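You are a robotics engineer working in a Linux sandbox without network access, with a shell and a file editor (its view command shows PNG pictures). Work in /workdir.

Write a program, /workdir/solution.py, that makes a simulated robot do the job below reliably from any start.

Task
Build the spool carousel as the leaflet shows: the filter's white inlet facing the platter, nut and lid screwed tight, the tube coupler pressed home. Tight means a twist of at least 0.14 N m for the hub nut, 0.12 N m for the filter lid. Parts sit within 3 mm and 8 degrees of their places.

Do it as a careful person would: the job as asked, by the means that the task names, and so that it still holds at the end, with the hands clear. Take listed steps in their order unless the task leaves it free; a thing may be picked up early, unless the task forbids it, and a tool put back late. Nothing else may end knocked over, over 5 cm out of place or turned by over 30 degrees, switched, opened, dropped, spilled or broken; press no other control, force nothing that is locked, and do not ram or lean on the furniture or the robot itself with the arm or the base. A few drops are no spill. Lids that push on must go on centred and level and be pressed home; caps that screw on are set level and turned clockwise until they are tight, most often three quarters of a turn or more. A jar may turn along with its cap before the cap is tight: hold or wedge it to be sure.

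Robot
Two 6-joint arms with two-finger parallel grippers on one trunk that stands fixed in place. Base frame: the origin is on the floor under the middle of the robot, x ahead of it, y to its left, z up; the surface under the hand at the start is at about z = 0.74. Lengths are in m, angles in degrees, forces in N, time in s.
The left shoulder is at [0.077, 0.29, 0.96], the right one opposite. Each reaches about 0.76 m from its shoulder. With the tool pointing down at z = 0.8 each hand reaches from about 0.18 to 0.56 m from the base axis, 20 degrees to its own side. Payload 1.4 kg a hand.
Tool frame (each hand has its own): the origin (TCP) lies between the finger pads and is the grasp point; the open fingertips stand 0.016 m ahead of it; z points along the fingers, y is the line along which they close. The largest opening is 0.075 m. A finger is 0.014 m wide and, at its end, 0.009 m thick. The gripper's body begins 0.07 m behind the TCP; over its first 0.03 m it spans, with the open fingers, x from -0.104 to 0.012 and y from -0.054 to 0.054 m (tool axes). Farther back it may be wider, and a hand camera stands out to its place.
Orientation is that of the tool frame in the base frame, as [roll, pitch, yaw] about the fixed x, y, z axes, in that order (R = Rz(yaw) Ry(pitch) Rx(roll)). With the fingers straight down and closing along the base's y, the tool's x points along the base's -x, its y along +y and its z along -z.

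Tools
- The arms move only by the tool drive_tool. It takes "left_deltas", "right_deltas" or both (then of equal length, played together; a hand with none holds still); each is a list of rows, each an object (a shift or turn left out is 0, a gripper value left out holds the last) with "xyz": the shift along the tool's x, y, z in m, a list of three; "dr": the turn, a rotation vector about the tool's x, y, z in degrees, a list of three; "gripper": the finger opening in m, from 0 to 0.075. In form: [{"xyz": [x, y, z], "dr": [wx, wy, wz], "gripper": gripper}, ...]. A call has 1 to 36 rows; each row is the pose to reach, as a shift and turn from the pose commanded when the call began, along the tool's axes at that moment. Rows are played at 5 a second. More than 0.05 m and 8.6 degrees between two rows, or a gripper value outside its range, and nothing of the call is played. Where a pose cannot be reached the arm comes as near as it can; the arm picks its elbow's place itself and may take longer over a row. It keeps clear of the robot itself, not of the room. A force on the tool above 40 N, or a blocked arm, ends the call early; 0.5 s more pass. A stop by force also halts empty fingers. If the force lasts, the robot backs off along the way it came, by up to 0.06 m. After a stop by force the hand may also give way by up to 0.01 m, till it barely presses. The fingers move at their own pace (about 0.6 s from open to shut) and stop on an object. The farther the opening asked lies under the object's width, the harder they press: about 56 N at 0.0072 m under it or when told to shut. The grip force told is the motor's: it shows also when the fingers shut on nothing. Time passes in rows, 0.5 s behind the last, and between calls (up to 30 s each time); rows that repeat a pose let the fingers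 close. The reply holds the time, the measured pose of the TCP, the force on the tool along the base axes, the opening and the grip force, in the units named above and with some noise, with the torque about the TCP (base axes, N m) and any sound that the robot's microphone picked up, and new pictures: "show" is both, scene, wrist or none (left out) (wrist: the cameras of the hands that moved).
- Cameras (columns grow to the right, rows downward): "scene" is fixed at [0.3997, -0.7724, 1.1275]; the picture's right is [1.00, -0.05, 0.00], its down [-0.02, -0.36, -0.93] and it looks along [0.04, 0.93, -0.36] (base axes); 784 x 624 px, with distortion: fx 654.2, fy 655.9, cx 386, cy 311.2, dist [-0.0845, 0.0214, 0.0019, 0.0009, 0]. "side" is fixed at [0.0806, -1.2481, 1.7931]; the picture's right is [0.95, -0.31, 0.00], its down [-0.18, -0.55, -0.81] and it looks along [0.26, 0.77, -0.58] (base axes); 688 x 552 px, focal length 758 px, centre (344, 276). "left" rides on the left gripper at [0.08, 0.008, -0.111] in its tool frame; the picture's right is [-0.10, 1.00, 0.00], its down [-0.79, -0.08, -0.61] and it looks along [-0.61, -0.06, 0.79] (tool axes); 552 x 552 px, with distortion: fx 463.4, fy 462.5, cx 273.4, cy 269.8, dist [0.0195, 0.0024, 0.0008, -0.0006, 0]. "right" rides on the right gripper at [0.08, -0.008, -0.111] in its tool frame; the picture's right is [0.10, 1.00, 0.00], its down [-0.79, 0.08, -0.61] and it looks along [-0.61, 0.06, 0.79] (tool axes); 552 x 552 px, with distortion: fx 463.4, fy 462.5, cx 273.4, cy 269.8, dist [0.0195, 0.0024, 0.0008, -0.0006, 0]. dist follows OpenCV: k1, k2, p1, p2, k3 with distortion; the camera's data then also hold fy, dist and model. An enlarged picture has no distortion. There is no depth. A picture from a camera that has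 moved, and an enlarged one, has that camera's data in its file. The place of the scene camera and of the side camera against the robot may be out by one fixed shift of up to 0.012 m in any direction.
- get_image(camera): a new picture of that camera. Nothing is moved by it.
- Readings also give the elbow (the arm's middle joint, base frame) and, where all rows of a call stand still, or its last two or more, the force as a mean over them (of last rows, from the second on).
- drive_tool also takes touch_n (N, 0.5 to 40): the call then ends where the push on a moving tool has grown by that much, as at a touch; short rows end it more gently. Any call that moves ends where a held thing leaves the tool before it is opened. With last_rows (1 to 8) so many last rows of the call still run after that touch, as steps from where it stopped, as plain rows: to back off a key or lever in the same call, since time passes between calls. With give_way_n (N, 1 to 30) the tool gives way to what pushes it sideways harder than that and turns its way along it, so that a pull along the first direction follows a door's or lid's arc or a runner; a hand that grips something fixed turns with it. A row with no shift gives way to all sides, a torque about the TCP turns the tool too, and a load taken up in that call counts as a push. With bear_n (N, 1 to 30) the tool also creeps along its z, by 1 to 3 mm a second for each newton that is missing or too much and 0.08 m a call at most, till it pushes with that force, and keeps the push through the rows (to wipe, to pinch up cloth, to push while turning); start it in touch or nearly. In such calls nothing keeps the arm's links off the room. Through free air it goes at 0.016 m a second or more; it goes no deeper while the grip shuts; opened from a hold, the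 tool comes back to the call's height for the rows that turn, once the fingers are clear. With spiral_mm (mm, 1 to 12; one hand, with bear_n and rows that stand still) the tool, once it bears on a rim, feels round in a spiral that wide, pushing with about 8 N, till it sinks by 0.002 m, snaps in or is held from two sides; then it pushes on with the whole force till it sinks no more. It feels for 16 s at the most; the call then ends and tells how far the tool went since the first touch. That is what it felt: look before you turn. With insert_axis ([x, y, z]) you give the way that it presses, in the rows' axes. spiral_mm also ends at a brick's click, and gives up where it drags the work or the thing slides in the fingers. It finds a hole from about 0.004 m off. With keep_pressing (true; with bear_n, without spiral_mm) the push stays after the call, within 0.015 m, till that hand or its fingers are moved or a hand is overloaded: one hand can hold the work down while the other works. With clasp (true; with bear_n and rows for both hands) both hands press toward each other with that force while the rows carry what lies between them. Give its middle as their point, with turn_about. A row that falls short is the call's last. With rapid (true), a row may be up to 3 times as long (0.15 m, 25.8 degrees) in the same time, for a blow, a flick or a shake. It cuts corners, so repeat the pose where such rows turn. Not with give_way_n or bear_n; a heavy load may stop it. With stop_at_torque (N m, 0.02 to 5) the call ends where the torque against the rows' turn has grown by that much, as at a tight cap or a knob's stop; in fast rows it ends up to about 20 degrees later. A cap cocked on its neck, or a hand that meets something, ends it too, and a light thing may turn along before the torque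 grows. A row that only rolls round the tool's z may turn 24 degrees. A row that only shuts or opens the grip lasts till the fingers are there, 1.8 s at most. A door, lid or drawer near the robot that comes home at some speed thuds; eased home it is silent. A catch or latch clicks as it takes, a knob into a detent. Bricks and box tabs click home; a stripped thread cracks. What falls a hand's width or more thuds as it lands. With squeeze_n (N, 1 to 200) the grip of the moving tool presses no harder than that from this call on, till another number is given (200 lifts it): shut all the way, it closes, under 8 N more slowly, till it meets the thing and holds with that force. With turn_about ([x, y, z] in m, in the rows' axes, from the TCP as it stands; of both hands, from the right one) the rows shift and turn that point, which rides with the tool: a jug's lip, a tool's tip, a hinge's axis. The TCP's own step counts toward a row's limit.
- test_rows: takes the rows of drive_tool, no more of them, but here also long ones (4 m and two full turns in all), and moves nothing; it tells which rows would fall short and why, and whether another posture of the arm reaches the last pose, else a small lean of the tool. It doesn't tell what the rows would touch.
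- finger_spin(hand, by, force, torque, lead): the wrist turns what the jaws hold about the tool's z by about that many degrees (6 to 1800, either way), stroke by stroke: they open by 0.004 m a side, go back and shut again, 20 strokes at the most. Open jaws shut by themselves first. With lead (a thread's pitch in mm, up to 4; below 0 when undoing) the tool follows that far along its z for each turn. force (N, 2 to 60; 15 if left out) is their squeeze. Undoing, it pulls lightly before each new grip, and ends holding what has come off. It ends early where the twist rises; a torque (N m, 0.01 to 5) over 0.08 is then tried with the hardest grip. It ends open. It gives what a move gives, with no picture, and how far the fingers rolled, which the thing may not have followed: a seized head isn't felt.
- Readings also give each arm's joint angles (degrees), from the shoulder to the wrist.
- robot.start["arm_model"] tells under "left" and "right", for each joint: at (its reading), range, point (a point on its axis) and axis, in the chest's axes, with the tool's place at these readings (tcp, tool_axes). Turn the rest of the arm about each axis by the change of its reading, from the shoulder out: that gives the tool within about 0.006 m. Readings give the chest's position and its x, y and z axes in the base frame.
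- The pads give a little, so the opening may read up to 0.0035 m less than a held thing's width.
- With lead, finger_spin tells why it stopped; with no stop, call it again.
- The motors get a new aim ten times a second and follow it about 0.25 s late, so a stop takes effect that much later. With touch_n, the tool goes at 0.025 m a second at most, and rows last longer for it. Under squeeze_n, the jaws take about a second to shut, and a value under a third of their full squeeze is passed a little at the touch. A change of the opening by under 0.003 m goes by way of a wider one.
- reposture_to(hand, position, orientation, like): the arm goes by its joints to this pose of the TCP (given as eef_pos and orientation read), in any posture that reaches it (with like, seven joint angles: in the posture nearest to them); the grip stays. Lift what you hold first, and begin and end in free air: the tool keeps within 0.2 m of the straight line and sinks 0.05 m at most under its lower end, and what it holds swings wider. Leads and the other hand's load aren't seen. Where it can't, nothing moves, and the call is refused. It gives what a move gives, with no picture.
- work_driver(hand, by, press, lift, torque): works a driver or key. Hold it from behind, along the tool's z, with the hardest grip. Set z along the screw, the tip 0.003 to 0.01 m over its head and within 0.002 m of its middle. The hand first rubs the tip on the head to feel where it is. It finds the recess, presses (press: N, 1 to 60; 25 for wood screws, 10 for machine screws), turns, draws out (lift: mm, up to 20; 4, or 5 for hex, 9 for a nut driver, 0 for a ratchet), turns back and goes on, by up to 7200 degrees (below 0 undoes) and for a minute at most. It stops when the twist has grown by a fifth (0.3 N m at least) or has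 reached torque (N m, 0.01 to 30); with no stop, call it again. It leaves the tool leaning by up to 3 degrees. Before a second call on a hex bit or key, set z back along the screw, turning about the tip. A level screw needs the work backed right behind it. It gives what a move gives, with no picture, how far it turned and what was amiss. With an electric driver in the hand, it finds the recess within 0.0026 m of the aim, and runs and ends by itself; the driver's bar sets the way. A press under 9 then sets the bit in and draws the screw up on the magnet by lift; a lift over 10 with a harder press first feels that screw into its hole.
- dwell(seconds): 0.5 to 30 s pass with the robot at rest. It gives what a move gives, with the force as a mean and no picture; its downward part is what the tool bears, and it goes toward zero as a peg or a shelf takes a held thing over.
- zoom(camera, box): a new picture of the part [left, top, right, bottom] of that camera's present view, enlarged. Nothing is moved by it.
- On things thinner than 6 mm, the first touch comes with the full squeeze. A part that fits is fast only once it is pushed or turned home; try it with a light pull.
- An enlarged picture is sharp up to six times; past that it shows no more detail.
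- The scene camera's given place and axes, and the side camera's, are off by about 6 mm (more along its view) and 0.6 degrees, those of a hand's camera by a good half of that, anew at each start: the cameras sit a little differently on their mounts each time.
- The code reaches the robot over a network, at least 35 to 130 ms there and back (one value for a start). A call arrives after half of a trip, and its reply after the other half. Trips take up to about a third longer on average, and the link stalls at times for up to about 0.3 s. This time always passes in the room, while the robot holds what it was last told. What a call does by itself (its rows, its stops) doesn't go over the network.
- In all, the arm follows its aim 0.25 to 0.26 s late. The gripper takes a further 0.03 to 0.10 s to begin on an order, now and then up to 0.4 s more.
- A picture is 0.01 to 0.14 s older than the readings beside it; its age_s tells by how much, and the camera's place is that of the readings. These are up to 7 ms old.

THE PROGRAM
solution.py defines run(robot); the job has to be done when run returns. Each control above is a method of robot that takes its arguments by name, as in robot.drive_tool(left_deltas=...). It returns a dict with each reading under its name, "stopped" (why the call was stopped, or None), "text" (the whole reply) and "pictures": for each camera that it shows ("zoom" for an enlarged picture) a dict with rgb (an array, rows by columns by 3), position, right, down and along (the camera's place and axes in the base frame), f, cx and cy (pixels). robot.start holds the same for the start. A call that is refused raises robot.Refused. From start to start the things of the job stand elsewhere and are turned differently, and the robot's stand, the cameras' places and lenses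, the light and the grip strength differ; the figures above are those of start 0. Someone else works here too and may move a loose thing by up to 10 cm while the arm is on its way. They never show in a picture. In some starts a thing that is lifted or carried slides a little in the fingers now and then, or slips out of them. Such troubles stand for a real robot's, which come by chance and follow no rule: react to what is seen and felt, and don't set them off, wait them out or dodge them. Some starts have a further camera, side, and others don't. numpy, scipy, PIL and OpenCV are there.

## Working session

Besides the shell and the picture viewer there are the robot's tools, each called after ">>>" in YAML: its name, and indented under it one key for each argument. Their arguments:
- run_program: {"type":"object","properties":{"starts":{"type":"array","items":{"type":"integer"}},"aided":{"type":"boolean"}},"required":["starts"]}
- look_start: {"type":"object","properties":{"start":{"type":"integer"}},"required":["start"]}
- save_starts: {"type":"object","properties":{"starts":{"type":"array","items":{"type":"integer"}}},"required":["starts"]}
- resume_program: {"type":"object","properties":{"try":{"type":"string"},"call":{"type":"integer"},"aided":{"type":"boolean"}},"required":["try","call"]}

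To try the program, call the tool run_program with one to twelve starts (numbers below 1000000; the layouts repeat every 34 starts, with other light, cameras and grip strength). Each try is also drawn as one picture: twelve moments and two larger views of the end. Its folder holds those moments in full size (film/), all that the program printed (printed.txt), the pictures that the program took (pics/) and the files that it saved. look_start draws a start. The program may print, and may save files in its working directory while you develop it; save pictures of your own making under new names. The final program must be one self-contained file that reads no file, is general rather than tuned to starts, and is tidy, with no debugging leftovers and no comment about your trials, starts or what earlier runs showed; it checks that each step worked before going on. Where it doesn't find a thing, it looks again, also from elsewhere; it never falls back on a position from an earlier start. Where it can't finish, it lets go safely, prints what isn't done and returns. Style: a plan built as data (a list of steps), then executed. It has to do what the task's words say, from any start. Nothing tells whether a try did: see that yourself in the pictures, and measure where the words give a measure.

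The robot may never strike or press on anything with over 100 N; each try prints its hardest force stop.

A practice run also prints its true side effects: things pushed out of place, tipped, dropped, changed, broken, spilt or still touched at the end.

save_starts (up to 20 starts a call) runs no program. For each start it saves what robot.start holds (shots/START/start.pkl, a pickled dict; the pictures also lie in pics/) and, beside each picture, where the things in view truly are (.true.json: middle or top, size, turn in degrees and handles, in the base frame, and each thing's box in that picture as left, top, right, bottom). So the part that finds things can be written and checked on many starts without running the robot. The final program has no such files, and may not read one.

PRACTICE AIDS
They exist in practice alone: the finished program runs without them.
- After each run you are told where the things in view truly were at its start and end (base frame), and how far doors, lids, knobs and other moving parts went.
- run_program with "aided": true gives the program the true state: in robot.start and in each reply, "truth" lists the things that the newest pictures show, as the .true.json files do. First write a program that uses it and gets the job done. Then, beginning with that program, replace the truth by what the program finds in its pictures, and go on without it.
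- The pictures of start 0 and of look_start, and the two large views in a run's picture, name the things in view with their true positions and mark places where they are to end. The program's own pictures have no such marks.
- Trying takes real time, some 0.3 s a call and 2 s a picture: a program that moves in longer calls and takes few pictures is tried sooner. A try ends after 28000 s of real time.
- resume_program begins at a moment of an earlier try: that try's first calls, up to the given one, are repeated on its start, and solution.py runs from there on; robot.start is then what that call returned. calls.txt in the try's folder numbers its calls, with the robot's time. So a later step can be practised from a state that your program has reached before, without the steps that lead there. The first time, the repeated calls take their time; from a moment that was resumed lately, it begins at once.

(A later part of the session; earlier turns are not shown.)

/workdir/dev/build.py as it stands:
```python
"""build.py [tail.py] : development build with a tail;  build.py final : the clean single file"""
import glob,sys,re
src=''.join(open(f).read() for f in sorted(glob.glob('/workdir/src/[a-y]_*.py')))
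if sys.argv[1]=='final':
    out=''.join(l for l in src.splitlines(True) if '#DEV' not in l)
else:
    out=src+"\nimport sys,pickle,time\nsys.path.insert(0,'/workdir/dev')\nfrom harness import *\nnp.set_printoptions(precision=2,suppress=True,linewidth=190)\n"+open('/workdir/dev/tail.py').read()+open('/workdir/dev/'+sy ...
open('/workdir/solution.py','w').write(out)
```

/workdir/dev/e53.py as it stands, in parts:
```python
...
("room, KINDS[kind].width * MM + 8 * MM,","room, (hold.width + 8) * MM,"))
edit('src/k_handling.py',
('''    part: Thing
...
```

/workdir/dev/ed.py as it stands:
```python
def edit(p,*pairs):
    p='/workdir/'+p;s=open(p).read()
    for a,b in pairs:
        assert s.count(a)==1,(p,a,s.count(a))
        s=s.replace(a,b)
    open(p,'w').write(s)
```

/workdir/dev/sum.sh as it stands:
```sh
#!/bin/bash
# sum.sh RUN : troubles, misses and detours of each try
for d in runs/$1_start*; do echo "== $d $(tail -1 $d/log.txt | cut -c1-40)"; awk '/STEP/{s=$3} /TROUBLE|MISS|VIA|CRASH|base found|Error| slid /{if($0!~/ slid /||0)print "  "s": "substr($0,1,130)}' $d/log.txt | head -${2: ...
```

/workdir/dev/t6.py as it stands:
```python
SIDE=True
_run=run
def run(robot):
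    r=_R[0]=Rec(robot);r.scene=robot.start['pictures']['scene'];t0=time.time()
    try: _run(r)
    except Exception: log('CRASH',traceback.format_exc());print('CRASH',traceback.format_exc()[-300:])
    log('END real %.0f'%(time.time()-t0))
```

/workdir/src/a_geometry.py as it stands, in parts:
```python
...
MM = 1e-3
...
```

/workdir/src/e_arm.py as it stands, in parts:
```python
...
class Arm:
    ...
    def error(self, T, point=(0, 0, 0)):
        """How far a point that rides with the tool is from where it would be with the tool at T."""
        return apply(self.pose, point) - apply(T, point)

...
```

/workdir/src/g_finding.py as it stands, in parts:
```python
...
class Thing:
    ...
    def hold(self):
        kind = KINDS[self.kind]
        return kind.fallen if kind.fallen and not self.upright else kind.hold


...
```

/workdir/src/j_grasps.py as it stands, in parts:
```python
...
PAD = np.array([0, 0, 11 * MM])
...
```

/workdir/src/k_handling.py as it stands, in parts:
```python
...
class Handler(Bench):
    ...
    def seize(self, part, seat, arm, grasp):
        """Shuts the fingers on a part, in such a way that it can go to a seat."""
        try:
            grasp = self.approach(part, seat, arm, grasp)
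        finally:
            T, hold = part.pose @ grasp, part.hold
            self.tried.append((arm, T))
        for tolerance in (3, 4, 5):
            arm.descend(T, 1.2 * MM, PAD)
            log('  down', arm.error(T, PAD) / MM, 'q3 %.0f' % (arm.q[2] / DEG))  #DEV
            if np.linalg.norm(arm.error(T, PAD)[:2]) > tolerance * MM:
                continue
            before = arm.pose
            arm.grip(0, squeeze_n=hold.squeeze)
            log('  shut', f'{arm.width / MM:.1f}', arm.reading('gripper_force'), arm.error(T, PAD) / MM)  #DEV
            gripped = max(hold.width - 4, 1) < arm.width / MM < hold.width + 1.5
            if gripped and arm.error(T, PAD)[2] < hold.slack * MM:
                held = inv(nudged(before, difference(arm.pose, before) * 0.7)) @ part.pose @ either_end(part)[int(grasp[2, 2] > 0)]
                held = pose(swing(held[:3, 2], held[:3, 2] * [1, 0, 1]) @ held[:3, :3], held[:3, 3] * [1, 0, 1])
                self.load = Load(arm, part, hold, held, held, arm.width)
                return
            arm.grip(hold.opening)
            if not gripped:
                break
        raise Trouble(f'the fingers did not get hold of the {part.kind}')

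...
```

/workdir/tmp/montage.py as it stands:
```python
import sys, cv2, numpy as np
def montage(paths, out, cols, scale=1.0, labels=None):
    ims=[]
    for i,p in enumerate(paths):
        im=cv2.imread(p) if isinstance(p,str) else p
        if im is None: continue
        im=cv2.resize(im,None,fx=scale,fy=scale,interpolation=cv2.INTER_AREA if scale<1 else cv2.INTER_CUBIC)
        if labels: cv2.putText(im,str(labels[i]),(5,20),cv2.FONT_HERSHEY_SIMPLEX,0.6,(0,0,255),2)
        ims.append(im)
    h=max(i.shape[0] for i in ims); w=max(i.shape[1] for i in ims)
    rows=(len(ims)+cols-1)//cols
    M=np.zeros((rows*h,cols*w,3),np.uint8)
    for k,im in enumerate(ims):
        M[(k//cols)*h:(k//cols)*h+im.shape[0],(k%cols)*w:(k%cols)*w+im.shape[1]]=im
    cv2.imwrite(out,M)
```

```bash
cd /workdir; cat > dev/e54.py <<'E'
from ed import edit
edit('src/k_handling.py',
("""            if np.linalg.norm(arm.error(T, PAD)[:2]) > tolerance * MM:
                continue
""","""            if arm.error(T, PAD)[2] > (hold.slack + 2.5) * MM:
                break
            if np.linalg.norm(arm.error(T, PAD)[:2]) > tolerance * MM:
                continue
"""))
E
PYTHONPATH=dev python3 dev/e54.py && cp -r src old/src_033 && python3 dev/build.py t6.py
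```

```text
(no output)
```

>>> run_program:
  starts: [100,134,68,37,38,39,40,41]

```text
start 100: the program ran to its end; ended at 1343 s after 696 calls; force stops 0; side effects: none; picture: runs/033_start100/film.png
truly, at the start (base frame, m): carousel base middle [0.309, 0.117, 0.773], turned -176.0 degrees; ball cage middle [0.28, 0.31, 0.749], turned 85.0 degrees; steel ball middle [0.372, -0.091, 0.749], turned -170.0 degrees; steel ball middle [0.395, -0.028, 0.749], turned 61.0 degrees; steel ball middle [0.454, -0.09, 0.749], turned -135.0 degrees; steel ball middle [0.399, -0.206, 0.749], turned 129.0 degrees; steel ball middle [0.568, 0.088, 0.749], turned -7.0 degrees; steel ball middle [0.516, -0.216, 0.749], turned 103.0 degrees; spool platter middle [0.443, 0.399, 0.753], turned 132.0 degrees; ball bearing middle [0.516, 0.205, 0.759], turned -90.0 degrees; hub adapter middle [0.261, -0.075, 0.751], turned 148.0 degrees; brass washer middle [0.516, 0.15, 0.757], turned -90.0 degrees; filter post middle [0.516, 0.09, 0.786], turned -90.0 degrees; filter housing middle [0.287, -0.172, 0.759], turned -141.0 degrees; felt wiper middle [0.445, -0.032, 0.755], turned -43.0 degrees; hub nut middle [0.349, -0.173, 0.746], turned 35.0 degrees
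truly, at the end (base frame, m): carousel base middle [0.309, 0.117, 0.773], turned -176.0 degrees; ball cage middle [0.343, 0.119, 0.755], turned 44.0 degrees; steel ball middle [0.373, 0.148, 0.755], turned -108.0 degrees; steel ball middle [0.384, 0.107, 0.755], turned 76.0 degrees; steel ball middle [0.333, 0.159, 0.755], turned -25.0 degrees; steel ball middle [0.303, 0.13, 0.755], turned -87.0 degrees; steel ball middle [0.352, 0.079, 0.755], turned -25.0 degrees; steel ball middle [0.313, 0.089, 0.755], turned -109.0 degrees; spool platter middle [0.343, 0.119, 0.778], turned 88.0 degrees; ball bearing middle [0.343, 0.119, 0.787], turned -83.0 degrees; hub adapter middle [0.343, 0.119, 0.78], turned -180.0 degrees; brass washer middle [0.343, 0.119, 0.792], turned -172.0 degrees; filter post middle [0.223, 0.111, 0.786], turned -176.0 degrees; filter housing middle [0.227, 0.112, 0.831], turned -176.0 degrees; felt wiper middle [0.223, 0.112, 0.839], turned 46.0 degrees; hub nut middle [0.343, 0.119, 0.8], turned 114.0 degrees
The carousel is built.

start 134: the program ran to its end; ended at 1370 s after 730 calls; force stops 0; side effects: none; picture: runs/033_start134/film.png
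truly, at the start (base frame, m): carousel base middle [0.309, 0.117, 0.773], turned -176.0 degrees; ball cage middle [0.28, 0.31, 0.749], turned 85.0 degrees; steel ball middle [0.372, -0.091, 0.749], turned -170.0 degrees; steel ball middle [0.395, -0.028, 0.749], turned 61.0 degrees; steel ball middle [0.454, -0.09, 0.749], turned -135.0 degrees; steel ball middle [0.399, -0.206, 0.749], turned 129.0 degrees; steel ball middle [0.568, 0.088, 0.749], turned -7.0 degrees; steel ball middle [0.516, -0.216, 0.749], turned 103.0 degrees; spool platter middle [0.444, 0.399, 0.753], turned 132.0 degrees; ball bearing middle [0.516, 0.205, 0.759], turned -90.0 degrees; hub adapter middle [0.261, -0.076, 0.751], turned 148.0 degrees; brass washer middle [0.516, 0.15, 0.757], turned -90.0 degrees; filter post middle [0.516, 0.09, 0.786], turned -90.0 degrees; filter housing middle [0.287, -0.172, 0.759], turned -141.0 degrees; felt wiper middle [0.445, -0.032, 0.755], turned -43.0 degrees; hub nut middle [0.349, -0.173, 0.746], turned 35.0 degrees
truly, at the end (base frame, m): carousel base middle [0.309, 0.117, 0.773], turned -176.0 degrees; ball cage middle [0.343, 0.119, 0.755], turned 43.0 degrees; steel ball middle [0.373, 0.147, 0.755], turned -121.0 degrees; steel ball middle [0.383, 0.107, 0.755], turned 88.0 degrees; steel ball middle [0.333, 0.159, 0.755], turned -25.0 degrees; steel ball middle [0.303, 0.13, 0.755], turned -82.0 degrees; steel ball middle [0.353, 0.079, 0.755], turned -132.0 degrees; steel ball middle [0.312, 0.09, 0.755], turned -102.0 degrees; spool platter middle [0.343, 0.119, 0.778], turned 91.0 degrees; ball bearing middle [0.343, 0.119, 0.787], turned -105.0 degrees; hub adapter middle [0.343, 0.119, 0.78], turned 178.0 degrees; brass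 washer middle [0.343, 0.119, 0.792], turned -173.0 degrees; filter post middle [0.223, 0.111, 0.786], turned -176.0 degrees; filter housing middle [0.227, 0.112, 0.831], turned -178.0 degrees; felt wiper middle [0.223, 0.111, 0.839], turned -158.0 degrees; hub nut middle [0.343, 0.119, 0.8], turned 121.0 degrees
The carousel is built.

start 68: the program ran to its end; ended at 1262 s after 658 calls; force stops 0; side effects: none; picture: runs/033_start68/film.png
truly, at the start (base frame, m): carousel base middle [0.362, 0.027, 0.773], turned -102.0 degrees; ball cage middle [0.361, 0.257, 0.749], turned 53.0 degrees; steel ball middle [0.437, -0.074, 0.749], turned 51.0 degrees; steel ball middle [0.62, 0.096, 0.749], turned 14.0 degrees; steel ball middle [0.427, -0.2, 0.749], turned 163.0 degrees; steel ball middle [0.508, -0.128, 0.749], turned 3.0 degrees; steel ball middle [0.46, -0.238, 0.749], turned 173.0 degrees; steel ball middle [0.452, -0.148, 0.749], turned 20.0 degrees; spool platter middle [0.613, 0.307, 0.753], turned 22.0 degrees; ball bearing middle [0.566, 0.155, 0.759], turned -90.0 degrees; hub adapter middle [0.357, -0.157, 0.751], turned -115.0 degrees; brass washer middle [0.566, 0.1, 0.757], turned -90.0 degrees; filter post middle [0.566, 0.04, 0.786], turned -90.0 degrees; filter housing middle [0.262, -0.157, 0.759], turned -51.0 degrees; felt wiper middle [0.607, -0.2, 0.749], turned -146.0 degrees; hub nut middle [0.344, -0.291, 0.746], turned -155.0 degrees
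truly, at the end (base frame, m): carousel base middle [0.362, 0.027, 0.773], turned -102.0 degrees; ball cage middle [0.37, 0.061, 0.755], turned 5.0 degrees; steel ball middle [0.411, 0.063, 0.755], turned 59.0 degrees; steel ball middle [0.394, 0.027, 0.755], turned -5.0 degrees; steel ball middle [0.346, 0.096, 0.755], turned -70.0 degrees; steel ball middle [0.351, 0.023, 0.755], turned -66.0 degrees; steel ball middle [0.328, 0.056, 0.755], turned -69.0 degrees; steel ball middle [0.388, 0.099, 0.755], turned 118.0 degrees; spool platter middle [0.37, 0.06, 0.778], turned 157.0 degrees; ball bearing middle [0.37, 0.06, 0.787], turned 74.0 degrees; hub adapter middle [0.369, 0.06, 0.78], turned -121.0 degrees; brass washer middle [0.37, 0.06, 0.792], turned 71.0 degrees; filter post middle [0.344, -0.057, 0.786], turned 168.0 degrees; filter housing middle [0.345, -0.053, 0.831], turned -101.0 degrees; felt wiper middle [0.344, -0.057, 0.839], turned -77.0 degrees; hub nut middle [0.369, 0.06, 0.8], turned -109.0 degrees
The carousel is built.

start 37: the program ran to its end; ended at 1365 s after 707 calls; force stops 0; side effects: none; picture: runs/033_start37/film.png
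truly, at the start (base frame, m): carousel base middle [0.368, 0.1, 0.773], turned -87.0 degrees; ball cage middle [0.292, 0.416, 0.749], turned -137.0 degrees; steel ball middle [0.528, 0.087, 0.755], turned -41.0 degrees; steel ball middle [0.55, -0.024, 0.749], turned 157.0 degrees; steel ball middle [0.444, -0.17, 0.749], turned 165.0 degrees; steel ball middle [0.419, -0.04, 0.749], turned -122.0 degrees; steel ball middle [0.259, -0.107, 0.749], turned -74.0 degrees; steel ball middle [0.482, 0.075, 0.755], turned -147.0 degrees; spool platter middle [0.47, 0.466, 0.753], turned -9.0 degrees; ball bearing middle [0.55, 0.264, 0.759], turned -90.0 degrees; hub adapter middle [0.425, -0.108, 0.751], turned 90.0 degrees; brass washer middle [0.55, 0.209, 0.757], turned -90.0 degrees; filter post middle [0.55, 0.149, 0.786], turned -90.0 degrees; filter housing middle [0.319, -0.157, 0.759], turned 33.0 degrees; felt wiper middle [0.355, -0.094, 0.749], turned -8.0 degrees; hub nut middle [0.577, -0.109, 0.746], turned 1.0 degrees
truly, at the end (base frame, m): carousel base middle [0.368, 0.1, 0.773], turned -87.0 degrees; ball cage middle [0.366, 0.133, 0.755], turned 165.0 degrees; steel ball middle [0.336, 0.103, 0.755], turned -4.0 degrees; steel ball middle [0.377, 0.092, 0.755], turned 157.0 degrees; steel ball middle [0.326, 0.144, 0.755], turned -37.0 degrees; steel ball middle [0.395, 0.164, 0.755], turned -74.0 degrees; steel ball middle [0.406, 0.123, 0.755], turned -37.0 degrees; steel ball middle [0.355, 0.174, 0.755], turned -116.0 degrees; spool platter middle [0.366, 0.134, 0.778], turned -52.0 degrees; ball bearing middle [0.366, 0.134, 0.787], turned 152.0 degrees; hub adapter middle [0.366, 0.133, 0.78], turned -60.0 degrees; brass washer middle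 [0.366, 0.134, 0.792], turned 155.0 degrees; filter post middle [0.372, 0.014, 0.786], turned -178.0 degrees; filter housing middle [0.372, 0.018, 0.831], turned -90.0 degrees; felt wiper middle [0.373, 0.014, 0.839], turned 123.0 degrees; hub nut middle [0.366, 0.134, 0.8], turned -82.0 degrees
The carousel is built.

start 38: the program ran to its end; ended at 1168 s after 623 calls; force stops 0; side effects: none; picture: runs/033_start38/film.png
truly, at the start (base frame, m): carousel base middle [0.38, 0.143, 0.773], turned -98.0 degrees; ball cage middle [0.329, 0.423, 0.749], turned 175.0 degrees; steel ball middle [0.629, 0.427, 0.749], turned -87.0 degrees; steel ball middle [0.553, 0.077, 0.755], turned -102.0 degrees; steel ball middle [0.568, -0.024, 0.749], turned -14.0 degrees; steel ball middle [0.639, -0.125, 0.749], turned -85.0 degrees; steel ball middle [0.298, 0.309, 0.749], turned 121.0 degrees; steel ball middle [0.423, -0.226, 0.749], turned 47.0 degrees; spool platter middle [0.487, 0.427, 0.753], turned -86.0 degrees; ball bearing middle [0.567, 0.281, 0.759], turned -82.0 degrees; hub adapter middle [0.318, -0.066, 0.751], turned -93.0 degrees; brass washer middle [0.575, 0.226, 0.757], turned -82.0 degrees; filter post middle [0.584, 0.167, 0.786], turned -82.0 degrees; filter housing middle [0.447, -0.04, 0.759], turned 42.0 degrees; felt wiper middle [0.312, -0.217, 0.749], turned 38.0 degrees; hub nut middle [0.476, -0.108, 0.746], turned 46.0 degrees
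truly, at the end (base frame, m): carousel base middle [0.379, 0.143, 0.773], turned -98.0 degrees; ball cage middle [0.384, 0.177, 0.755], turned 101.0 degrees; steel ball middle [0.376, 0.217, 0.755], turned -54.0 degrees; steel ball middle [0.417, 0.204, 0.755], turned -52.0 degrees; steel ball middle [0.344, 0.189, 0.755], turned -3.0 degrees; steel ball middle [0.392, 0.135, 0.755], turned -150.0 degrees; steel ball middle [0.425, 0.164, 0.755], turned 102.0 degrees; steel ball middle [0.352, 0.148, 0.755], turned -162.0 degrees; spool platter middle [0.384, 0.177, 0.778], turned -153.0 degrees; ball bearing middle [0.384, 0.177, 0.787], turned 143.0 degrees; hub adapter middle [0.384, 0.177, 0.78], turned -98.0 degrees; brass washer middle [0.384, 0.177, 0.792], turned 164.0 degrees; filter post middle [0.368, 0.058, 0.786], turned -98.0 degrees; filter housing middle [0.369, 0.062, 0.831], turned -99.0 degrees; felt wiper middle [0.368, 0.058, 0.839], turned -31.0 degrees; hub nut middle [0.384, 0.177, 0.8], turned 119.0 degrees
The carousel is built.

start 39: the program ran to its end; ended at 1149 s after 609 calls; force stops 0; side effects: none; picture: runs/033_start39/film.png
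truly, at the start (base frame, m): carousel base middle [0.362, 0.113, 0.773], turned 102.0 degrees; ball cage middle [0.354, 0.417, 0.749], turned -83.0 degrees; steel ball middle [0.352, 0.28, 0.749], turned 17.0 degrees; steel ball middle [0.629, 0.352, 0.749], turned -136.0 degrees; steel ball middle [0.541, -0.044, 0.749], turned -83.0 degrees; steel ball middle [0.469, 0.275, 0.749], turned -25.0 degrees; steel ball middle [0.388, -0.112, 0.749], turned -81.0 degrees; steel ball middle [0.519, -0.101, 0.749], turned 36.0 degrees; spool platter middle [0.5, 0.415, 0.753], turned -86.0 degrees; ball bearing middle [0.566, 0.255, 0.759], turned -90.0 degrees; hub adapter middle [0.302, -0.228, 0.751], turned 111.0 degrees; brass washer middle [0.566, 0.2, 0.757], turned -90.0 degrees; filter post middle [0.566, 0.14, 0.786], turned -90.0 degrees; filter housing middle [0.363, -0.055, 0.759], turned -163.0 degrees; felt wiper middle [0.309, -0.036, 0.749], turned 132.0 degrees; hub nut middle [0.541, -0.167, 0.746], turned -64.0 degrees
truly, at the end (base frame, m): carousel base middle [0.362, 0.112, 0.773], turned 102.0 degrees; ball cage middle [0.369, 0.079, 0.755], turned -159.0 degrees; steel ball middle [0.33, 0.065, 0.755], turned 120.0 degrees; steel ball middle [0.362, 0.038, 0.755], turned -160.0 degrees; steel ball middle [0.402, 0.053, 0.755], turned -67.0 degrees; steel ball middle [0.376, 0.12, 0.755], turned -5.0 degrees; steel ball middle [0.338, 0.106, 0.755], turned 174.0 degrees; spool platter middle [0.369, 0.079, 0.778], turned -88.0 degrees; ball bearing middle [0.369, 0.079, 0.787], turned 137.0 degrees; hub adapter middle [0.369, 0.079, 0.78], turned 7.0 degrees; brass washer middle [0.369, 0.079, 0.792], turned 91.0 degrees; filter post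 middle [0.344, 0.196, 0.786], turned -78.0 degrees; filter housing middle [0.345, 0.193, 0.831], turned 102.0 degrees; felt wiper middle [0.344, 0.196, 0.839], turned 172.0 degrees; hub nut middle [0.369, 0.079, 0.8], turned 12.0 degrees; filter lid middle [0.344, 0.196, 0.851], turned -178.0 degrees
The carousel is built.

start 40: the program ran to its end; ended at 1122 s after 601 calls; force stops 0; side effects: none; picture: runs/033_start40/film.png
truly, at the start (base frame, m): carousel base middle [0.302, 0.104, 0.773], turned -87.0 degrees; ball cage middle [0.278, 0.32, 0.749], turned 50.0 degrees; steel ball middle [0.586, 0.136, 0.749], turned -106.0 degrees; steel ball middle [0.511, -0.093, 0.749], turned -176.0 degrees; steel ball middle [0.551, 0.325, 0.749], turned -159.0 degrees; steel ball middle [0.565, -0.046, 0.749], turned 6.0 degrees; steel ball middle [0.386, -0.045, 0.749], turned 131.0 degrees; steel ball middle [0.238, -0.101, 0.749], turned 143.0 degrees; spool platter middle [0.442, 0.347, 0.753], turned -95.0 degrees; ball bearing middle [0.505, 0.201, 0.759], turned -92.0 degrees; hub adapter middle [0.581, -0.129, 0.751], turned -37.0 degrees; brass washer middle [0.503, 0.146, 0.757], turned -92.0 degrees; filter post middle [0.501, 0.086, 0.786], turned -92.0 degrees; filter housing middle [0.405, -0.102, 0.759], turned -64.0 degrees; felt wiper middle [0.327, -0.054, 0.749], turned 91.0 degrees; hub nut middle [0.417, -0.189, 0.746], turned -135.0 degrees
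truly, at the end (base frame, m): carousel base middle [0.302, 0.104, 0.773], turned -87.0 degrees; ball cage middle [0.301, 0.138, 0.755], turned 12.0 degrees; steel ball middle [0.26, 0.13, 0.755], turned 143.0 degrees; steel ball middle [0.288, 0.099, 0.755], turned 111.0 degrees; steel ball middle [0.272, 0.17, 0.755], turned -73.0 degrees; steel ball middle [0.329, 0.106, 0.755], turned -69.0 degrees; steel ball middle [0.313, 0.178, 0.755], turned -133.0 degrees; steel ball middle [0.343, 0.146, 0.755], turned 176.0 degrees; spool platter middle [0.301, 0.138, 0.778], turned -145.0 degrees; ball bearing middle [0.301, 0.137, 0.787], turned -115.0 degrees; hub adapter middle [0.301, 0.137, 0.78], turned 144.0 degrees; brass washer middle [0.301, 0.138, 0.792], turned 170.0 degrees; filter post middle [0.306, 0.018, 0.786], turned -177.0 degrees; filter housing middle [0.306, 0.022, 0.831], turned -86.0 degrees; felt wiper middle [0.307, 0.018, 0.839], turned 79.0 degrees; hub nut middle [0.301, 0.138, 0.8], turned -40.0 degrees
The carousel is built.

start 41: the program ran to its end; ended at 3055 s after 1409 calls; force stops 0; side effects: none; picture: runs/033_start41/film.png
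truly, at the start (base frame, m): carousel base middle [0.311, 0.026, 0.773], turned -83.0 degrees; ball cage middle [0.297, 0.376, 0.749], turned -113.0 degrees; steel ball middle [0.586, 0.131, 0.749], turned -24.0 degrees; steel ball middle [0.574, -0.046, 0.749], turned -71.0 degrees; steel ball middle [0.571, 0.071, 0.749], turned 22.0 degrees; steel ball middle [0.357, -0.225, 0.749], turned -150.0 degrees; steel ball middle [0.433, -0.231, 0.749], turned 146.0 degrees; steel ball middle [0.424, -0.019, 0.749], turned -170.0 degrees; spool platter middle [0.486, 0.322, 0.753], turned 48.0 degrees; ball bearing middle [0.516, 0.155, 0.759], turned -90.0 degrees; hub adapter middle [0.244, -0.136, 0.751], turned -87.0 degrees; brass washer middle [0.516, 0.1, 0.757], turned -90.0 degrees; filter post middle [0.516, 0.04, 0.786], turned -90.0 degrees; filter housing middle [0.433, -0.285, 0.759], turned 140.0 degrees; felt wiper middle [0.356, 0.26, 0.75], turned 179.0 degrees; hub nut middle [0.333, -0.143, 0.746], turned 178.0 degrees
truly, at the end (base frame, m): carousel base middle [0.311, 0.026, 0.773], turned -82.0 degrees; ball cage middle [0.306, 0.06, 0.755], turned -168.0 degrees; steel ball middle [0.265, 0.05, 0.755], turned -126.0 degrees; steel ball middle [0.278, 0.092, 0.755], turned 15.0 degrees; steel ball middle [0.293, 0.02, 0.755], turned 41.0 degrees; steel ball middle [0.334, 0.028, 0.755], turned -167.0 degrees; steel ball middle [0.32, 0.099, 0.755], turned 178.0 degrees; steel ball middle [0.348, 0.068, 0.755], turned -158.0 degrees; spool platter middle [0.306, 0.06, 0.778], turned 3.0 degrees; ball bearing middle [0.306, 0.06, 0.787], turned -112.0 degrees; hub adapter middle [0.306, 0.06, 0.78], turned -157.0 degrees; brass washer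 middle [0.306, 0.06, 0.792], turned 164.0 degrees; filter post middle [0.322, -0.059, 0.786], turned -172.0 degrees; filter housing middle [0.321, -0.055, 0.831], turned -83.0 degrees; felt wiper middle [0.322, -0.059, 0.856], turned -172.0 degrees; hub nut middle [0.306, 0.06, 0.8], turned -109.0 degrees
Stopped: the felt is not to be seen.
Not fitted: felt, lid, coupler.
```

```bash
cd /workdir; dev/sum.sh 033 30; grep -n "STEP felt" runs/033_start41/log.txt | head -1
```

```text
== runs/033_start100 [696] END real 2233
  bearing: [264]   MISS
  washer: [288]   MISS
  washer: [294]   MISS
  housing: [491] TROUBLE the housing was not where it had been seen
  coupler: [617] TROUBLE there is no room to take the coupler
  coupler: [627] TROUBLE there is no room to take the coupler
  coupler: [633] coupler right 7.43 at 502 54 763 yaw -79 pitch -20 VIA [ 0.32 -0.12]
  coupler: [637] TROUBLE there is no room to take the coupler
  coupler: [643] coupler right 8.18 at 501 54 763 yaw -79 pitch -20 VIA [ 0.32 -0.12]
  coupler: [647] TROUBLE there is no room to take the coupler
  coupler: [653] coupler right 8.20 at 501 53 763 yaw -79 pitch -25 VIA [ 0.4  -0.14]
  coupler: [657] TROUBLE there is no room to take the coupler
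== runs/033_start134 [730] END real 2142
  bearing: [286]   MISS
  bearing: [293]   MISS
  washer: [318]   MISS
  nut: [351]   MISS
  coupler: [653] TROUBLE there is no room to take the coupler
  coupler: [659] coupler right 7.50 at 501 51 760 yaw -259 pitch 50 VIA [ 0.28 -0.04]
  coupler: [666] TROUBLE there is no room to take the coupler
  coupler: [672] TROUBLE the coupler is out of reach
  coupler: [676] coupler right 8.60 at 501 51 761 yaw -259 pitch 45 VIA [ 0.24 -0.1 ]
== runs/033_start37 [707] END real 2193
  nut: [311] TROUBLE the fingers did not get hold of the nut again
  nut: [325] TROUBLE the nut did not stay in its place
  nut: [354] TROUBLE the fingers did not get hold of the nut again
  nut: [374] TROUBLE the nut did not stay in its place
== runs/033_start38 [623] END real 2043
  nut: [298]   MISS
== runs/033_start39 [609] END real 1912
  adapter: [220] TROUBLE the adapter was not where it had been seen
== runs/033_start40 [601] END real 1858
== runs/033_start41 [1409] END real 3919
  bearing: [266]   MISS
  housing: [492] TROUBLE the housing was not where it had been seen
  felt: [607] TROUBLE the felt did not stay in its place
  felt: [678] TROUBLE the felt is not to be seen
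  felt: [751] TROUBLE the felt is not to be seen
  felt: [824] TROUBLE the felt is not to be seen
  felt: [897] TROUBLE the felt is not to be seen
  felt: [970] TROUBLE the felt is not to be seen
  felt: [1043] TROUBLE the felt is not to be seen
  felt: [1116] TROUBLE the felt is not to be seen
  felt: [1189] TROUBLE the felt is not to be seen
  felt: [1262] TROUBLE the felt is not to be seen
  felt: [1335] TROUBLE the felt is not to be seen
  felt: [1408] TROUBLE the felt is not to be seen
== runs/033_start68 [658] END real 2220
  nut: [309]   MISS
  nut: [318]   MISS
  coupler: [621] coupler right 4.45 at 624 -50 765 yaw 41 pitch 40 VIA [ 0.4  -0.16]
483:[517] STEP felt t 992.8
```

```bash
cd /workdir; sed -n 483,580p runs/033_start41/log.txt | cut -c1-170; cat dev/mm.py
```

```text
[517] STEP felt t 992.8
[517] felt left 6.44 at 336 262 760 yaw 1 pitch 25 
[521]   measure felt 0.46 0.78 62 (5.1 -0.3 0.1 | -0.0 -0.0 1.5)
[521]   measure felt 0.40 0.90 62 (9.3 -0.6 -9.8 | -1.5 -90.0 4.0)
[521]   measure felt 0.47 0.86 62 (3.6 -0.3 0.1 | -0.0 -0.0 1.5)
[521]   measure felt 0.87 0.99 56 (3.6 -0.5 -6.2 | -5.5 -46.2 1.2)
[521]   grasp 3.78 at 356 263 765 yaw -4 pitch -29
[524]   measure felt 0.41 0.88 60 (1.8 -0.5 -0.1 | -0.0 -0.0 3.7)
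[524]   measure felt 0.50 0.97 62 (9.5 -0.1 -3.8 | 3.0 -43.4 9.0)
[524]   measure felt 0.72 0.98 57 (-0.5 0.0 6.4 | 4.1 46.2 2.0)
[524]   grasp 6.30 at 336 263 760 yaw -0 pitch 25
[526]   down [-0.27 -0.41 -0.14] q3 150
[527]   shut 18.1 20.5 [ 0.07 -0.33  0.22]
[528]   put 4.06 at 320 -50 895 yaw 48 pitch -65
[530]   held 0.46 42 (-0.8 -1.6 0.2 | 0.0 0.4 0.1)
[530]   slid 0.54 35 (7.6 0.7 -9.6 | 1.2 -6.1 0.9)
[530]   base 0.85 86 (1.6 0.1 0.0 | 0.0 -0.0 -0.2) z 0.1
[530]   close 0.76 142 (-0.2 -0.1 0.1 | -0.0 -0.1 0.2)
[530]   measure housing 0.95 0.97 43 (-0.1 -0.1 -0.0 | 0.2 0.3 -1.0)
[531]   settled [ 0.69 -0.18 24.24]
[533]   held 0.48 38 (3.4 0.6 -0.7 | 0.2 -1.9 1.3)
[533]   slid 0.57 38 (2.1 0.3 -2.8 | -0.1 1.1 1.5)
[533]   base 0.96 13 (0.6 -0.8 -0.2 | 0.0 0.2 -0.1) z 0.0
[533]   measure housing 0.93 0.97 42 (0.4 -0.1 -0.0 | -0.1 0.1 -0.1)
[533]   before [ 1.48  1.59 21.5 ] q3 74
[534]   sunk to 14: [ 0.66 -0.85 15.82] [ 3.2 -0.4 -1.6] 
[535]   sunk to 12: [ 1.16 -0.91 12.76] [-5.2  1.5  1.9] 
[537]   base 0.43 18 (13.4 -2.9 -0.3 | 0.1 0.2 -0.3) z -0.0
[538]   measure felt 0.44 0.85 45 (-1.7 -0.2 12.9 | -0.1 -1.0 1.1)
[539]   base 0.83 165 (-1.3 0.3 -0.3 | 0.1 0.2 -0.1) z -0.1
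[540]   measure felt 0.22 0.86 31 (-2.1 -0.2 4.9 | -0.1 -0.2 0.1)
[541]   base 0.85 133 (-0.5 1.1 -0.3 | 0.0 0.2 -0.1) z -0.4
[542]   measure felt 0.18 0.47 17 (-1.3 0.1 -0.7 | 0.1 -0.8 -0.0)
[543]   base 0.84 123 (0.7 -1.0 0.7 | 0.1 -0.2 -0.1) z 0.3
[544]   measure felt 0.35 0.77 28 (-1.0 1.8 7.2 | 0.9 1.9 -0.1)
[607] TROUBLE the felt did not stay in its place
[609] STEP felt t 1206.5
[671]   base 0.85 208 (0.2 -0.1 -0.7 | -0.1 0.0 0.1) z -0.4
[672]   measure felt 0.32 0.75 33 (-3.0 -0.8 14.3 | 0.5 0.3 1.1)
[673]   base 0.84 177 (-0.8 -0.4 -0.3 | 0.0 0.0 0.0) z -0.6
[674]   measure felt 0.31 0.83 39 (-0.0 2.9 8.0 | -0.2 -0.7 -0.0)
[675]   base 0.83 192 (1.4 0.8 0.4 | -0.1 -0.1 -0.2) z -0.2
[676]   measure felt 0.21 0.17 16 (-0.2 -4.8 -0.7 | -0.4 -0.5 0.1)
[677]   base 0.81 117 (0.6 -0.4 -0.4 | 0.2 0.1 0.1) z -0.6
[678]   measure felt 0.33 0.73 29 (3.9 1.6 7.0 | -0.6 1.4 -0.1)
[678] TROUBLE the felt is not to be seen
[680] STEP felt t 1371.1
[744]   base 0.84 209 (-1.3 0.1 0.3 | -0.1 0.1 0.0) z -0.2
[745]   measure felt 0.12 0.81 22 (1.5 1.7 13.5 | 0.0 0.5 -0.1)
[746]   base 0.81 176 (-0.4 -0.4 -0.1 | 0.0 -0.0 -0.0) z -0.3
[747]   measure felt 0.32 0.91 9 (-0.2 2.7 0.2 | 0.2 0.3 -0.5)
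[748]   base 0.88 204 (1.2 0.7 0.2 | -0.1 -0.1 -0.1) z -0.1
[749]   measure felt 0.24 0.15 13 (-0.5 -4.9 0.1 | -0.1 -0.1 0.0)
[750]   base 0.80 117 (-0.1 -0.4 0.1 | 0.1 -0.0 0.0) z -0.0
[751]   measure felt 0.34 0.75 27 (2.8 1.6 7.1 | -1.4 0.6 0.3)
[751] TROUBLE the felt is not to be seen
[753] STEP felt t 1540.3
[817]   base 0.88 211 (-0.7 0.3 -0.1 | -0.1 0.1 0.0) z -0.1
[818]   measure felt 0.10 0.83 20 (1.3 1.8 12.9 | 0.1 0.2 -0.0)
[819]   base 0.83 175 (-0.4 -0.6 -0.3 | -0.0 0.0 -0.0) z -0.4
[820]   measure felt 0.35 0.91 9 (0.5 2.5 -1.1 | 0.7 0.7 -0.1)
[821]   base 0.88 196 (0.8 0.7 0.2 | -0.0 -0.1 -0.0) z -0.2
[822]   measure felt 0.21 0.91 35 (-2.9 4.2 13.3 | 1.4 0.1 -0.1)
[823]   base 0.77 112 (-0.2 -0.5 0.2 | 0.2 0.1 0.1) z 0.0
[824]   measure felt 0.30 0.79 26 (1.0 1.8 6.6 | -0.3 0.9 0.1)
[824] TROUBLE the felt is not to be seen
[826] STEP felt t 1709.8
[890]   base 0.87 214 (0.0 0.3 -0.2 | -0.1 0.0 -0.1) z -0.2
[891]   measure felt 0.28 0.85 26 (2.0 1.2 13.1 | 0.2 1.5 0.8)
[892]   base 0.83 175 (-0.8 -0.5 -0.1 | 0.0 -0.0 0.0) z -0.4
[893]   measure felt 0.37 0.90 9 (0.6 2.6 0.3 | 0.4 0.5 -0.8)
[894]   base 0.89 190 (1.5 0.8 0.1 | -0.1 -0.1 -0.1) z -0.3
[895]   measure felt 0.30 0.14 15 (-0.0 -4.8 -0.7 | -0.3 -0.4 0.0)
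[896]   base 0.77 113 (0.5 -0.6 -0.2 | 0.1 0.1 -0.0) z -0.5
[897]   measure felt 0.24 0.76 29 (3.0 1.7 6.7 | 0.7 0.3 -0.1)
[897] TROUBLE the felt is not to be seen
[899] STEP felt t 1879.3
[963]   base 0.84 202 (-1.4 0.3 0.4 | -0.1 0.0 0.1) z -0.1
[964]   measure felt 0.23 0.69 22 (-0.2 -1.0 11.4 | 0.7 2.2 0.1)
[965]   base 0.82 174 (-0.5 -0.6 -0.2 | -0.0 -0.0 -0.0) z -0.3
[966]   measure felt 0.19 0.88 28 (-3.0 -0.6 5.0 | -0.5 -1.3 0.1)
[967]   base 0.84 200 (1.4 0.4 -0.1 | -0.1 -0.1 -0.1) z -0.4
[968]   measure felt 0.19 0.13 13 (-0.4 -4.9 -0.6 | -0.5 -0.6 -0.0)
[969]   base 0.77 123 (-0.8 -0.1 0.7 | 0.2 0.2 0.1) z 0.3
[970]   measure felt 0.30 0.00 13 (-4.1 2.5 -0.6 | -0.7 0.3 0.2)
[970] TROUBLE the felt is not to be seen
[972] STEP felt t 2048.1
[1036]   base 0.82 218 (0.0 0.1 -0.5 | -0.1 -0.0 0.0) z -0.2
[1037]   measure felt 0.38 0.76 23 (-2.7 -1.1 15.5 | -0.6 -1.6 0.2)
[1038]   base 0.89 176 (-0.5 -0.3 0.0 | 0.1 -0.0 0.0) z -0.2
[1039]   measure felt 0.34 0.83 40 (-0.1 3.1 8.3 | -1.2 -0.8 1.4)
[1040]   base 0.88 191 (0.9 0.7 -0.3 | -0.1 -0.1 -0.1) z -0.5
[1041]   measure felt 0.23 0.92 35 (-1.9 4.6 12.8 | 1.7 -1.7 -0.5)
[1042]   base 0.82 111 (1.5 -0.5 -0.2 | 0.2 0.0 -0.0) z -0.7
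[1043]   measure felt 0.27 0.22 17 (0.2 2.0 0.4 | -0.4 -0.8 0.1)
[1043] TROUBLE the felt is not to be seen
[1045] STEP felt t 2217.3
[1109]   base 0.84 206 (-1.7 0.1 0.5 | -0.1 0.0 0.1) z -0.2
"""mm.py run:call[:pat] ... -> montage"""
import sys,glob,cv2;sys.path.insert(0,'/workdir/tmp')
from montage import montage
F=[]
for a in sys.argv[1:]:
    r,c,*p=a.split(':');r=r.replace('s','_start')
    for n in c.split(','): F+=sorted(glob.glob(f'/workdir/runs/{r}/dbg/{int(n):04d}*{p[0] if p else ""}*'))
I=[cv2.resize(cv2.imread(f),(552,552)) for f in F];n=len(I);c=2 if n<=4 else 3 if n<=9 else 4 if n<=16 else 6
montage(I,'/workdir/tmp/m.png',c,min(1,1400/552/c));print(n)
```

```bash
cd /workdir; cat src/i_bench.py
```

```text
# ---------------------------------------------------------------------------------------------
# The bench: the arms, and what they have seen
# ---------------------------------------------------------------------------------------------

# Where the left hand goes to look over the table (x, y, z, yaw and pitch in degrees); the right one mirrors it.
SURVEY = [(0.22, 0.16, 0.95, 15, -20), (0.26, 0.08, 1.0, 30, 0), (0.26, 0.28, 1.0, 45, 0), (0.30, 0.28, 1.0, 75, 0),
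          (0.50, 0.28, 0.95, 45, 10), (0.46, 0.28, 1.0, 15, 10), (0.46, 0.12, 0.95, -30, 10), (0.30, 0.16, 1.0, -60, 10)]
# Until it has been seen, the table is taken to be covered with things, and with taller ones at the back.
UNSEEN = [(0.45, 0, 0, 0.3, 0.6, 0, 0.84), (0.88, 0, 0, 0.3, 0.6, 0, 0.93), (0.93, 0, 0, 0.3, 0.6, 0, 1.01)]
CLOSE_BY = [3 * MM, 3 * MM, 0.3 * MM, 0.3 * DEG, 0.3 * DEG, 10 * DEG]
ASKEW = [3 * MM, 3 * MM, 1.5 * MM, 10 * DEG, 10 * DEG, 10 * DEG]


class Bench:
    """Keeps the poses of the things that are known; `built` lists those that are in their places."""

    def __init__(self, robot, plan):
        self.arms = [Arm(robot, 'left', 1), Arm(robot, 'right', -1)]
        self.counts = Counter(['leaflet', 'tray'] + [step.kind for step in plan])
        self.things, self.built, self.mistakes = [], [], []
        self.clutter, self.wall, self.area = UNSEEN, 0.42, None
        self.working = None

    def all(self, kind):
        return [t for t in self.things if t.kind == kind]

    def loose(self, kind):
        return [t for t in self.all(kind) if t not in self.built]

    @property
    def base(self):
        return self.built[0]

    def besides(self, *things):
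        return [t for t in self.things if t not in things]

    # Getting about

    def nearest_first(self, point):
        return sorted(self.arms, key=lambda arm: np.linalg.norm(point - arm.chain.shoulder))

    def room(self, arm, *ignored):
        """What an arm must keep clear of."""
        side = arm.chain.side
        body = [(0.07, 0.3 * side, 0, 0, 0, 0.06, 1.1), (0.2, -0.33 * side, 0, 0.2, 0.08, 0, 1.4)]
        boxes = [box for t in self.besides(*ignored) if t.kind != 'leaflet'
                 for box in footprints(t.shape, t.pose) if box[-1] > TABLE + 7.5 * MM]
        return Room(boxes + body + reckoned_shelf(arm) + self.clutter, next((t.pose for t in self.all('leaflet')), None), self.wall)

    def go(self, arm, T, grip=None, load=None, show=True):
        """Takes an arm to a pose, with the other one out of its way."""
        if self.working is not arm:
            if self.working:
                self.park(self.working)
            arm.anchor()
        self.working = arm
        spheres = hull(max(arm.width, grip or 0))
        room = self.room(arm)
        if load:
            spheres, room = np.vstack([spheres, load.spheres]), self.room(arm, load.part)
        arm.follow(route(arm, T, room, spheres, 0.03 if load else 0.045), hold=2, grip=grip, show=show)

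    def park(self, arm):
        self.go(arm, tool_pose([0.27, 0.33 * arm.chain.side, 1.05], 0, 14 * DEG), show=False)
        self.working = None

    def tour(self, arm, poses):
        """Pictures from those of some poses that an arm gets to."""
        views = []
        for T in poses:
            with suppress(Trouble):
                self.go(arm, T, WIDE_OPEN)
                views.append(arm.look())
        return views

    def survey(self, arm, variant=0):
        """Pictures of an arm's half of the table; each variant looks from somewhat different places."""
        side, shift = arm.chain.side, (-1) ** variant * min(variant, 1) * np.array([0.02, 0.04, 0, 12, 0])
        return self.tour(arm, [tool_pose([x, y * side, z], yaw * side * DEG, pitch * DEG)
                               for x, y, z, yaw, pitch in SURVEY + shift])

    def circle(self, arm, point, count, distances=(0.22, 0.28, 0.35)):
        """Poses, as different as may be, from which an arm sees a point."""
        poses = viewpoints(arm, point, self.room(arm), distances)
        angles = arm.true.inverse(poses)
        easy = (angles[:, 1] > -15 * DEG) & (abs(angles[:, 5]) < 85 * DEG)
        poses, angles = poses[easy], angles[easy] * [2, 1.5, 1.5, 1.5, 2.5, 0.7]
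        chosen = [np.linalg.norm(angles - angles.mean(0), axis=1).argmin()] if len(poses) else []
        while 0 < len(chosen) < count:
            chosen.append(np.linalg.norm(angles[:, None] - angles[chosen], axis=2).min(1).argmax())
        return poses[chosen[:1] + sorted(chosen[1:], key=lambda i: angles[i, 5])]

    def looks(self, arm, point, count, distances, load=None):
        """Pictures of a point, for as long as they are asked for: from where the hand is, then from round about."""
        if arm is self.working:
            yield arm.look()
        for T in self.circle(arm, point, count, distances):
            self.go(arm, T, load=load)
            yield arm.look()

    # Getting to know the table

    def prepare(self):
        """Looks the table over, calibrates both arms on the base and finds the parts."""
        for arm in self.arms:
            self.park(arm)
        pictures, base = {arm: [] for arm in self.arms}, None
        for variant in range(3):
            for arm in self.arms:
                views = self.survey(arm, variant)
                balance_white(arm, views)
                find_mount(arm, views)
                pictures[arm] += [view.source for view in views]
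            fits = [fit for arm in self.arms for source in pictures[arm] if (fit := find_base(arm.view(*source)))]
            if fits:
                base = max(fits, key=lambda fit: (fit.share - 0.45) * fit.seen).pose
                break
        if base is None:
            raise Trouble('the base is not to be seen')
        self.things = [Thing('base', self.calibrate_both(on_table(base)))]
        self.built = self.things[:]
        log('shelf', [np.array(reckoned_shelf(arm))[:, [3, 6]].T / MM for arm in self.arms])  #DEV
        views = [arm.view(*source) for arm in self.arms for source in pictures[arm]]
        self.take_stock(views)
        for variant in (1, 2):
            if self.missing():
                views += [view for arm in self.arms[::-1] for view in self.survey(arm, variant)]
                self.take_stock(views[-2 * len(SURVEY):])
        if not self.all('leaflet'):
            raise Trouble('the leaflet is not to be seen')
        places = np.array([t.middle[:2] for t in self.things if t.kind != 'leaflet'])
        beyond = (0.45, places[:, 1].min() - 0.4, 0, 0.4, 0.3, 0, TABLE + 0.085)
        self.wall, self.clutter, self.area = find_wall(views), find_clutter(views, self.things) + [beyond], ConvexHull(places)

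    def calibrate_both(self, base):
        """Calibrates the arms in turn, till it is clear that the base has stayed where it was. Gives its pose."""
        bases, seen = {}, {}
        for arm in self.arms[::-1] * 3:
            base, seen[arm] = self.calibrate_on(arm, base)
            stayed = any(apart(base, T) < (0.008 if other is arm else 0.028) for other, T in bases.items())
            log('  agree', [step_text(base, T) for T in bases.values()])  #DEV
            bases[arm] = base
            if stayed:
                one, other = bases.values()
                base = nudged(one, difference(other, one) / 2)
                log('  reconciled', apply(base, [0.034, 0, 0]) / MM, heading(base) / DEG, [calibrate(a, seen[a], base, f)[1].mean().round(2) for a in self.arms for f in (1, 1e-5)])  #DEV
                for each in self.arms:
                    calibrate(each, seen[each], base, 1e-5)
                return base
        raise Trouble('the arms do not agree on where the base is')

    def calibrate_on(self, arm, base):
        """Calibrates an arm on pictures of the base from all sides. Gives the base's pose and the sightings."""
        for distances in ((0.22, 0.28, 0.35), (0.25, 0.32), (0.24, 0.3, 0.38)):
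            seen, misses = [], np.array([])
            for T in self.circle(arm, apply(base, [0.025, 0, 0]), 8, distances):
                for view in self.tour(arm, [T]):
                    fit = fit_base(view, [raised(base, z) @ spin(turn * DEG) for z in (0, 0.02, -0.02) for turn in (0, -6, 6, -12, 12)])
                    fit = fit if fit and fit.share > 0.74 else find_base(view)
                    if fit and fit.share > 0.74:
                        seen.append((view, fit))
                        base, misses = calibrate(arm, seen, on_table(seen[0][1].pose), 1)
            log(arm.name, 'calibration', misses.round(1), np.array([f.share for _, f in seen]))  #DEV
            if (misses < 3).sum() >= max(5, len(misses) - 2):
                return base, seen
            base = on_table(seen[-1][1].pose) if seen else base
            arm.adjust(arm.USUAL)
        raise Trouble(f'the {arm.name} arm could not be calibrated')

    def missing(self):
        return [kind for kind in KINDS if len(self.all(kind)) < self.counts[kind]]

    def take_stock(self, views):
        """Searches pictures for whatever is missing. Mere glints, and places that have misled before, need a better score."""
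        known = len(self.things)
        for kind in self.missing():
            for score, T in search(views, kind, self.things):
                thing = Thing(kind, T)
                doubts = (kind == 'ball') + sum(k == kind and np.linalg.norm(thing.middle - p) < 0.012 for k, p in self.mistakes)
                if doubts < 2 and score > 0.25 + 0.15 * doubts and kind in self.missing() and not taken(thing.middle, self.all(kind)):
                    self.things.append(thing)
                    log('found', kind, round(score, 2), T[:3, 3] / MM, 'lying' * int(T[2, 2] < 0.9))  #DEV
        for thing in reversed(self.things[known:]):
            if thing.kind == 'post' and thing.upright and self.all('tray'):
                thing.pose = raised(thing.pose, floor_under(thing.middle, self.things) - thing.pose[2, 3])
            if thing.kind in ('post', 'tray'):
                thing.pose = refine(views, thing, self.things)

    def lose(self, part):
        """Forgets a part that is not where it was thought to be, and looks for it, unless it cannot have come off."""
        if part.wound < 200 and not part.fast:
            self.things.remove(part)
            self.mistakes.append((part.kind, part.middle))
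            self.recover(part.kind, np.r_[part.middle[:2], TABLE])

    def recover(self, kind, point):
        """Looks for a part that has gone from a point: first round there, then all over the table."""
        arms, known = self.nearest_first(point), len(self.all(kind))
        self.take_stock(self.tour(arms[0], self.circle(arms[0], point, 3, (0.25, 0.3))))
        for variant, arm in product(range(3), arms):
            if len(self.all(kind)) == known:
                self.take_stock(self.survey(arm, variant))
        if len(self.all(kind)) == known:
            self.mistakes.clear()

    # Keeping track

    def shift(self, thing, T):
        """Takes a new pose for a thing; what is built moves with the base, and the balls with their cage."""
        for part in self.besides(thing):
            if (part in self.built or part.wound > 0) and (thing is self.base or (thing.kind, part.kind) == ('cage', 'ball')):
                part.pose = T @ inv(thing.pose) @ part.pose
        thing.pose = T

    def track(self, view, thing, reach=0.014):
        """Brings a thing's pose up to date from a picture. Tells whether it was found near where it should be."""
        others = self.besides(thing)
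        if thing.kind == 'ball':
            near = [(score, T) for score, T in glints(view, others) if apart(T, thing.pose) < reach]
            score, T = max(near, key=lambda pair: pair[0], default=(0.0, None))
        else:
            score, T = best_guess(view, thing.kind, [thing.pose], others, reach)
        if score > 0.4:
            self.shift(thing, T)
        return score > 0.4

    def track_around(self, view, point):
        """Brings up to date what lies round a point and shows well in a picture, unless it is too tall or long to judge."""
        for thing in self.besides(*self.built):
            near = np.linalg.norm(thing.middle - point) < 0.1 + thing.shape.radius
            if near and thing.kind not in ('leaflet', 'tray', 'post') and view.shows(apply(thing.pose, thing.shape.dots)).mean() > 0.7:
                self.track(view, thing)

    def measure(self, arm, thing, guesses=None, spread=CLOSE_BY, reach=0.006, view=None, least=0.2):
        """Fits a thing to an enlarged picture. Gives the fit, or None if its edges and colours match less than `least`."""
        view = view or arm.zoom(thing.middle, thing.shape.size + reach + 0.002)
        shape, guesses = thing.shape, guesses or [thing.pose]
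        ignored = self.all('tray') if thing.kind == 'post' else []
        others = in_the_way(view, shape, thing.pose, self.besides(thing, *ignored))
        if thing.kind == 'post' and guesses[0][2, 2] > 0.9 and guesses[0][2, 3] > TABLE + 3 * MM:
            shape = POST_IN_HOLDER
        view.confine(shape)
        tried = [pair for T in guesses for turn in shape.turns for pair in slides(view, shape, T @ spin(turn), reach, others, 4)]
        fit = best_fit(view, shape, tried, spread, others)
        if fit.share < 0.88 and shape.height > 4 * shape.radius:
            ahead = unit((thing.middle - view.eye) * [1, 1, 0])
            fit = fit_rod(view, shape, fit.pose, np.outer(np.linspace(-1, 1, 11), ahead * max(reach, 0.006)), spread, others, 0)
        if thing.kind == 'housing' and fit.share > 0.4 and thing not in self.built:
            fit = best_turn(view, fit, spread, others)
        colours = likeness(view, thing.kind, fit.pose, others)
        show(view, f'{thing.kind} {fit.share:.2f} {colours:.2f}', [(shape, fit.pose, others)])  #DEV
        log('  measure', thing.kind, f'{fit.share:.2f} {colours:.2f} {fit.seen:.0f}', step_text(fit.pose, thing.pose))  #DEV
        return fit if fit.share > 0.3 and colours > 0.5 and fit.share * colours > least and fit.seen > 10 else None

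    def locate(self, arm, part, reach):
        """Measures where a loose part is, and in which of its ways it lies. If it isn't there, it is looked for."""
        view, rests = arm.zoom(part.middle, part.shape.size + reach + 0.002), KINDS[part.kind].rests
        best, margin = self.measure(arm, part, reach=reach, view=view), 0.25 if part.kind == 'post' else 0.08
        for rest in rests if len(rests) > 1 and (best is None or best.share < 0.85) else ():
            for score, T in sightings(view, part.kind, rest, self.besides(part)):
                fit = score > 0.2 and not taken(T[:3, 3], self.besides(part)) and self.measure(arm, part, [T], reach=0.003, view=view)
                if fit and fit.share > (best.share + margin if best else 0.5):
                    best = fit
        if part.kind not in ('ball', 'post') and (best is None or best.share < 0.7):
            guesses = leaning(view, part, floor_under(part.middle, self.besides(part)))
            fit = self.measure(arm, part, guesses, ASKEW, 0.004, view)
            best = fit if fit and fit.share > 0.85 else best
        if best is None:
            self.lose(part)
            raise Trouble(f'the {part.kind} was not where it had been seen')
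        part.pose = best.pose

    def scrutinize(self, part):
        """Takes a close look at a loose part."""
        dots, others = apply(part.pose, part.shape.dots), models(t for t in self.things if t.top > part.top)
        for arm in self.nearest_first(part.middle):
            poses = sorted(self.circle(arm, part.middle, 8, (0.18, 0.22, 0.28)),
                           key=lambda T: round(hidden(dots, (T @ arm.camera)[:3, 3], others).mean(), 1))
            for view in self.tour(arm, poses[:1]):
                self.track_around(view, part.middle)
                return self.locate(arm, part, 0.01)
        self.lose(part)
        raise Trouble(f'the {part.kind} cannot be seen from close by')
```

```bash
cd /workdir; export OMP_NUM_THREADS=1; python3 dev/mm.py 033s41:521,524:felt 033s41:530,533:held 033s41:538,540,542,544:felt
```

```text
13
```

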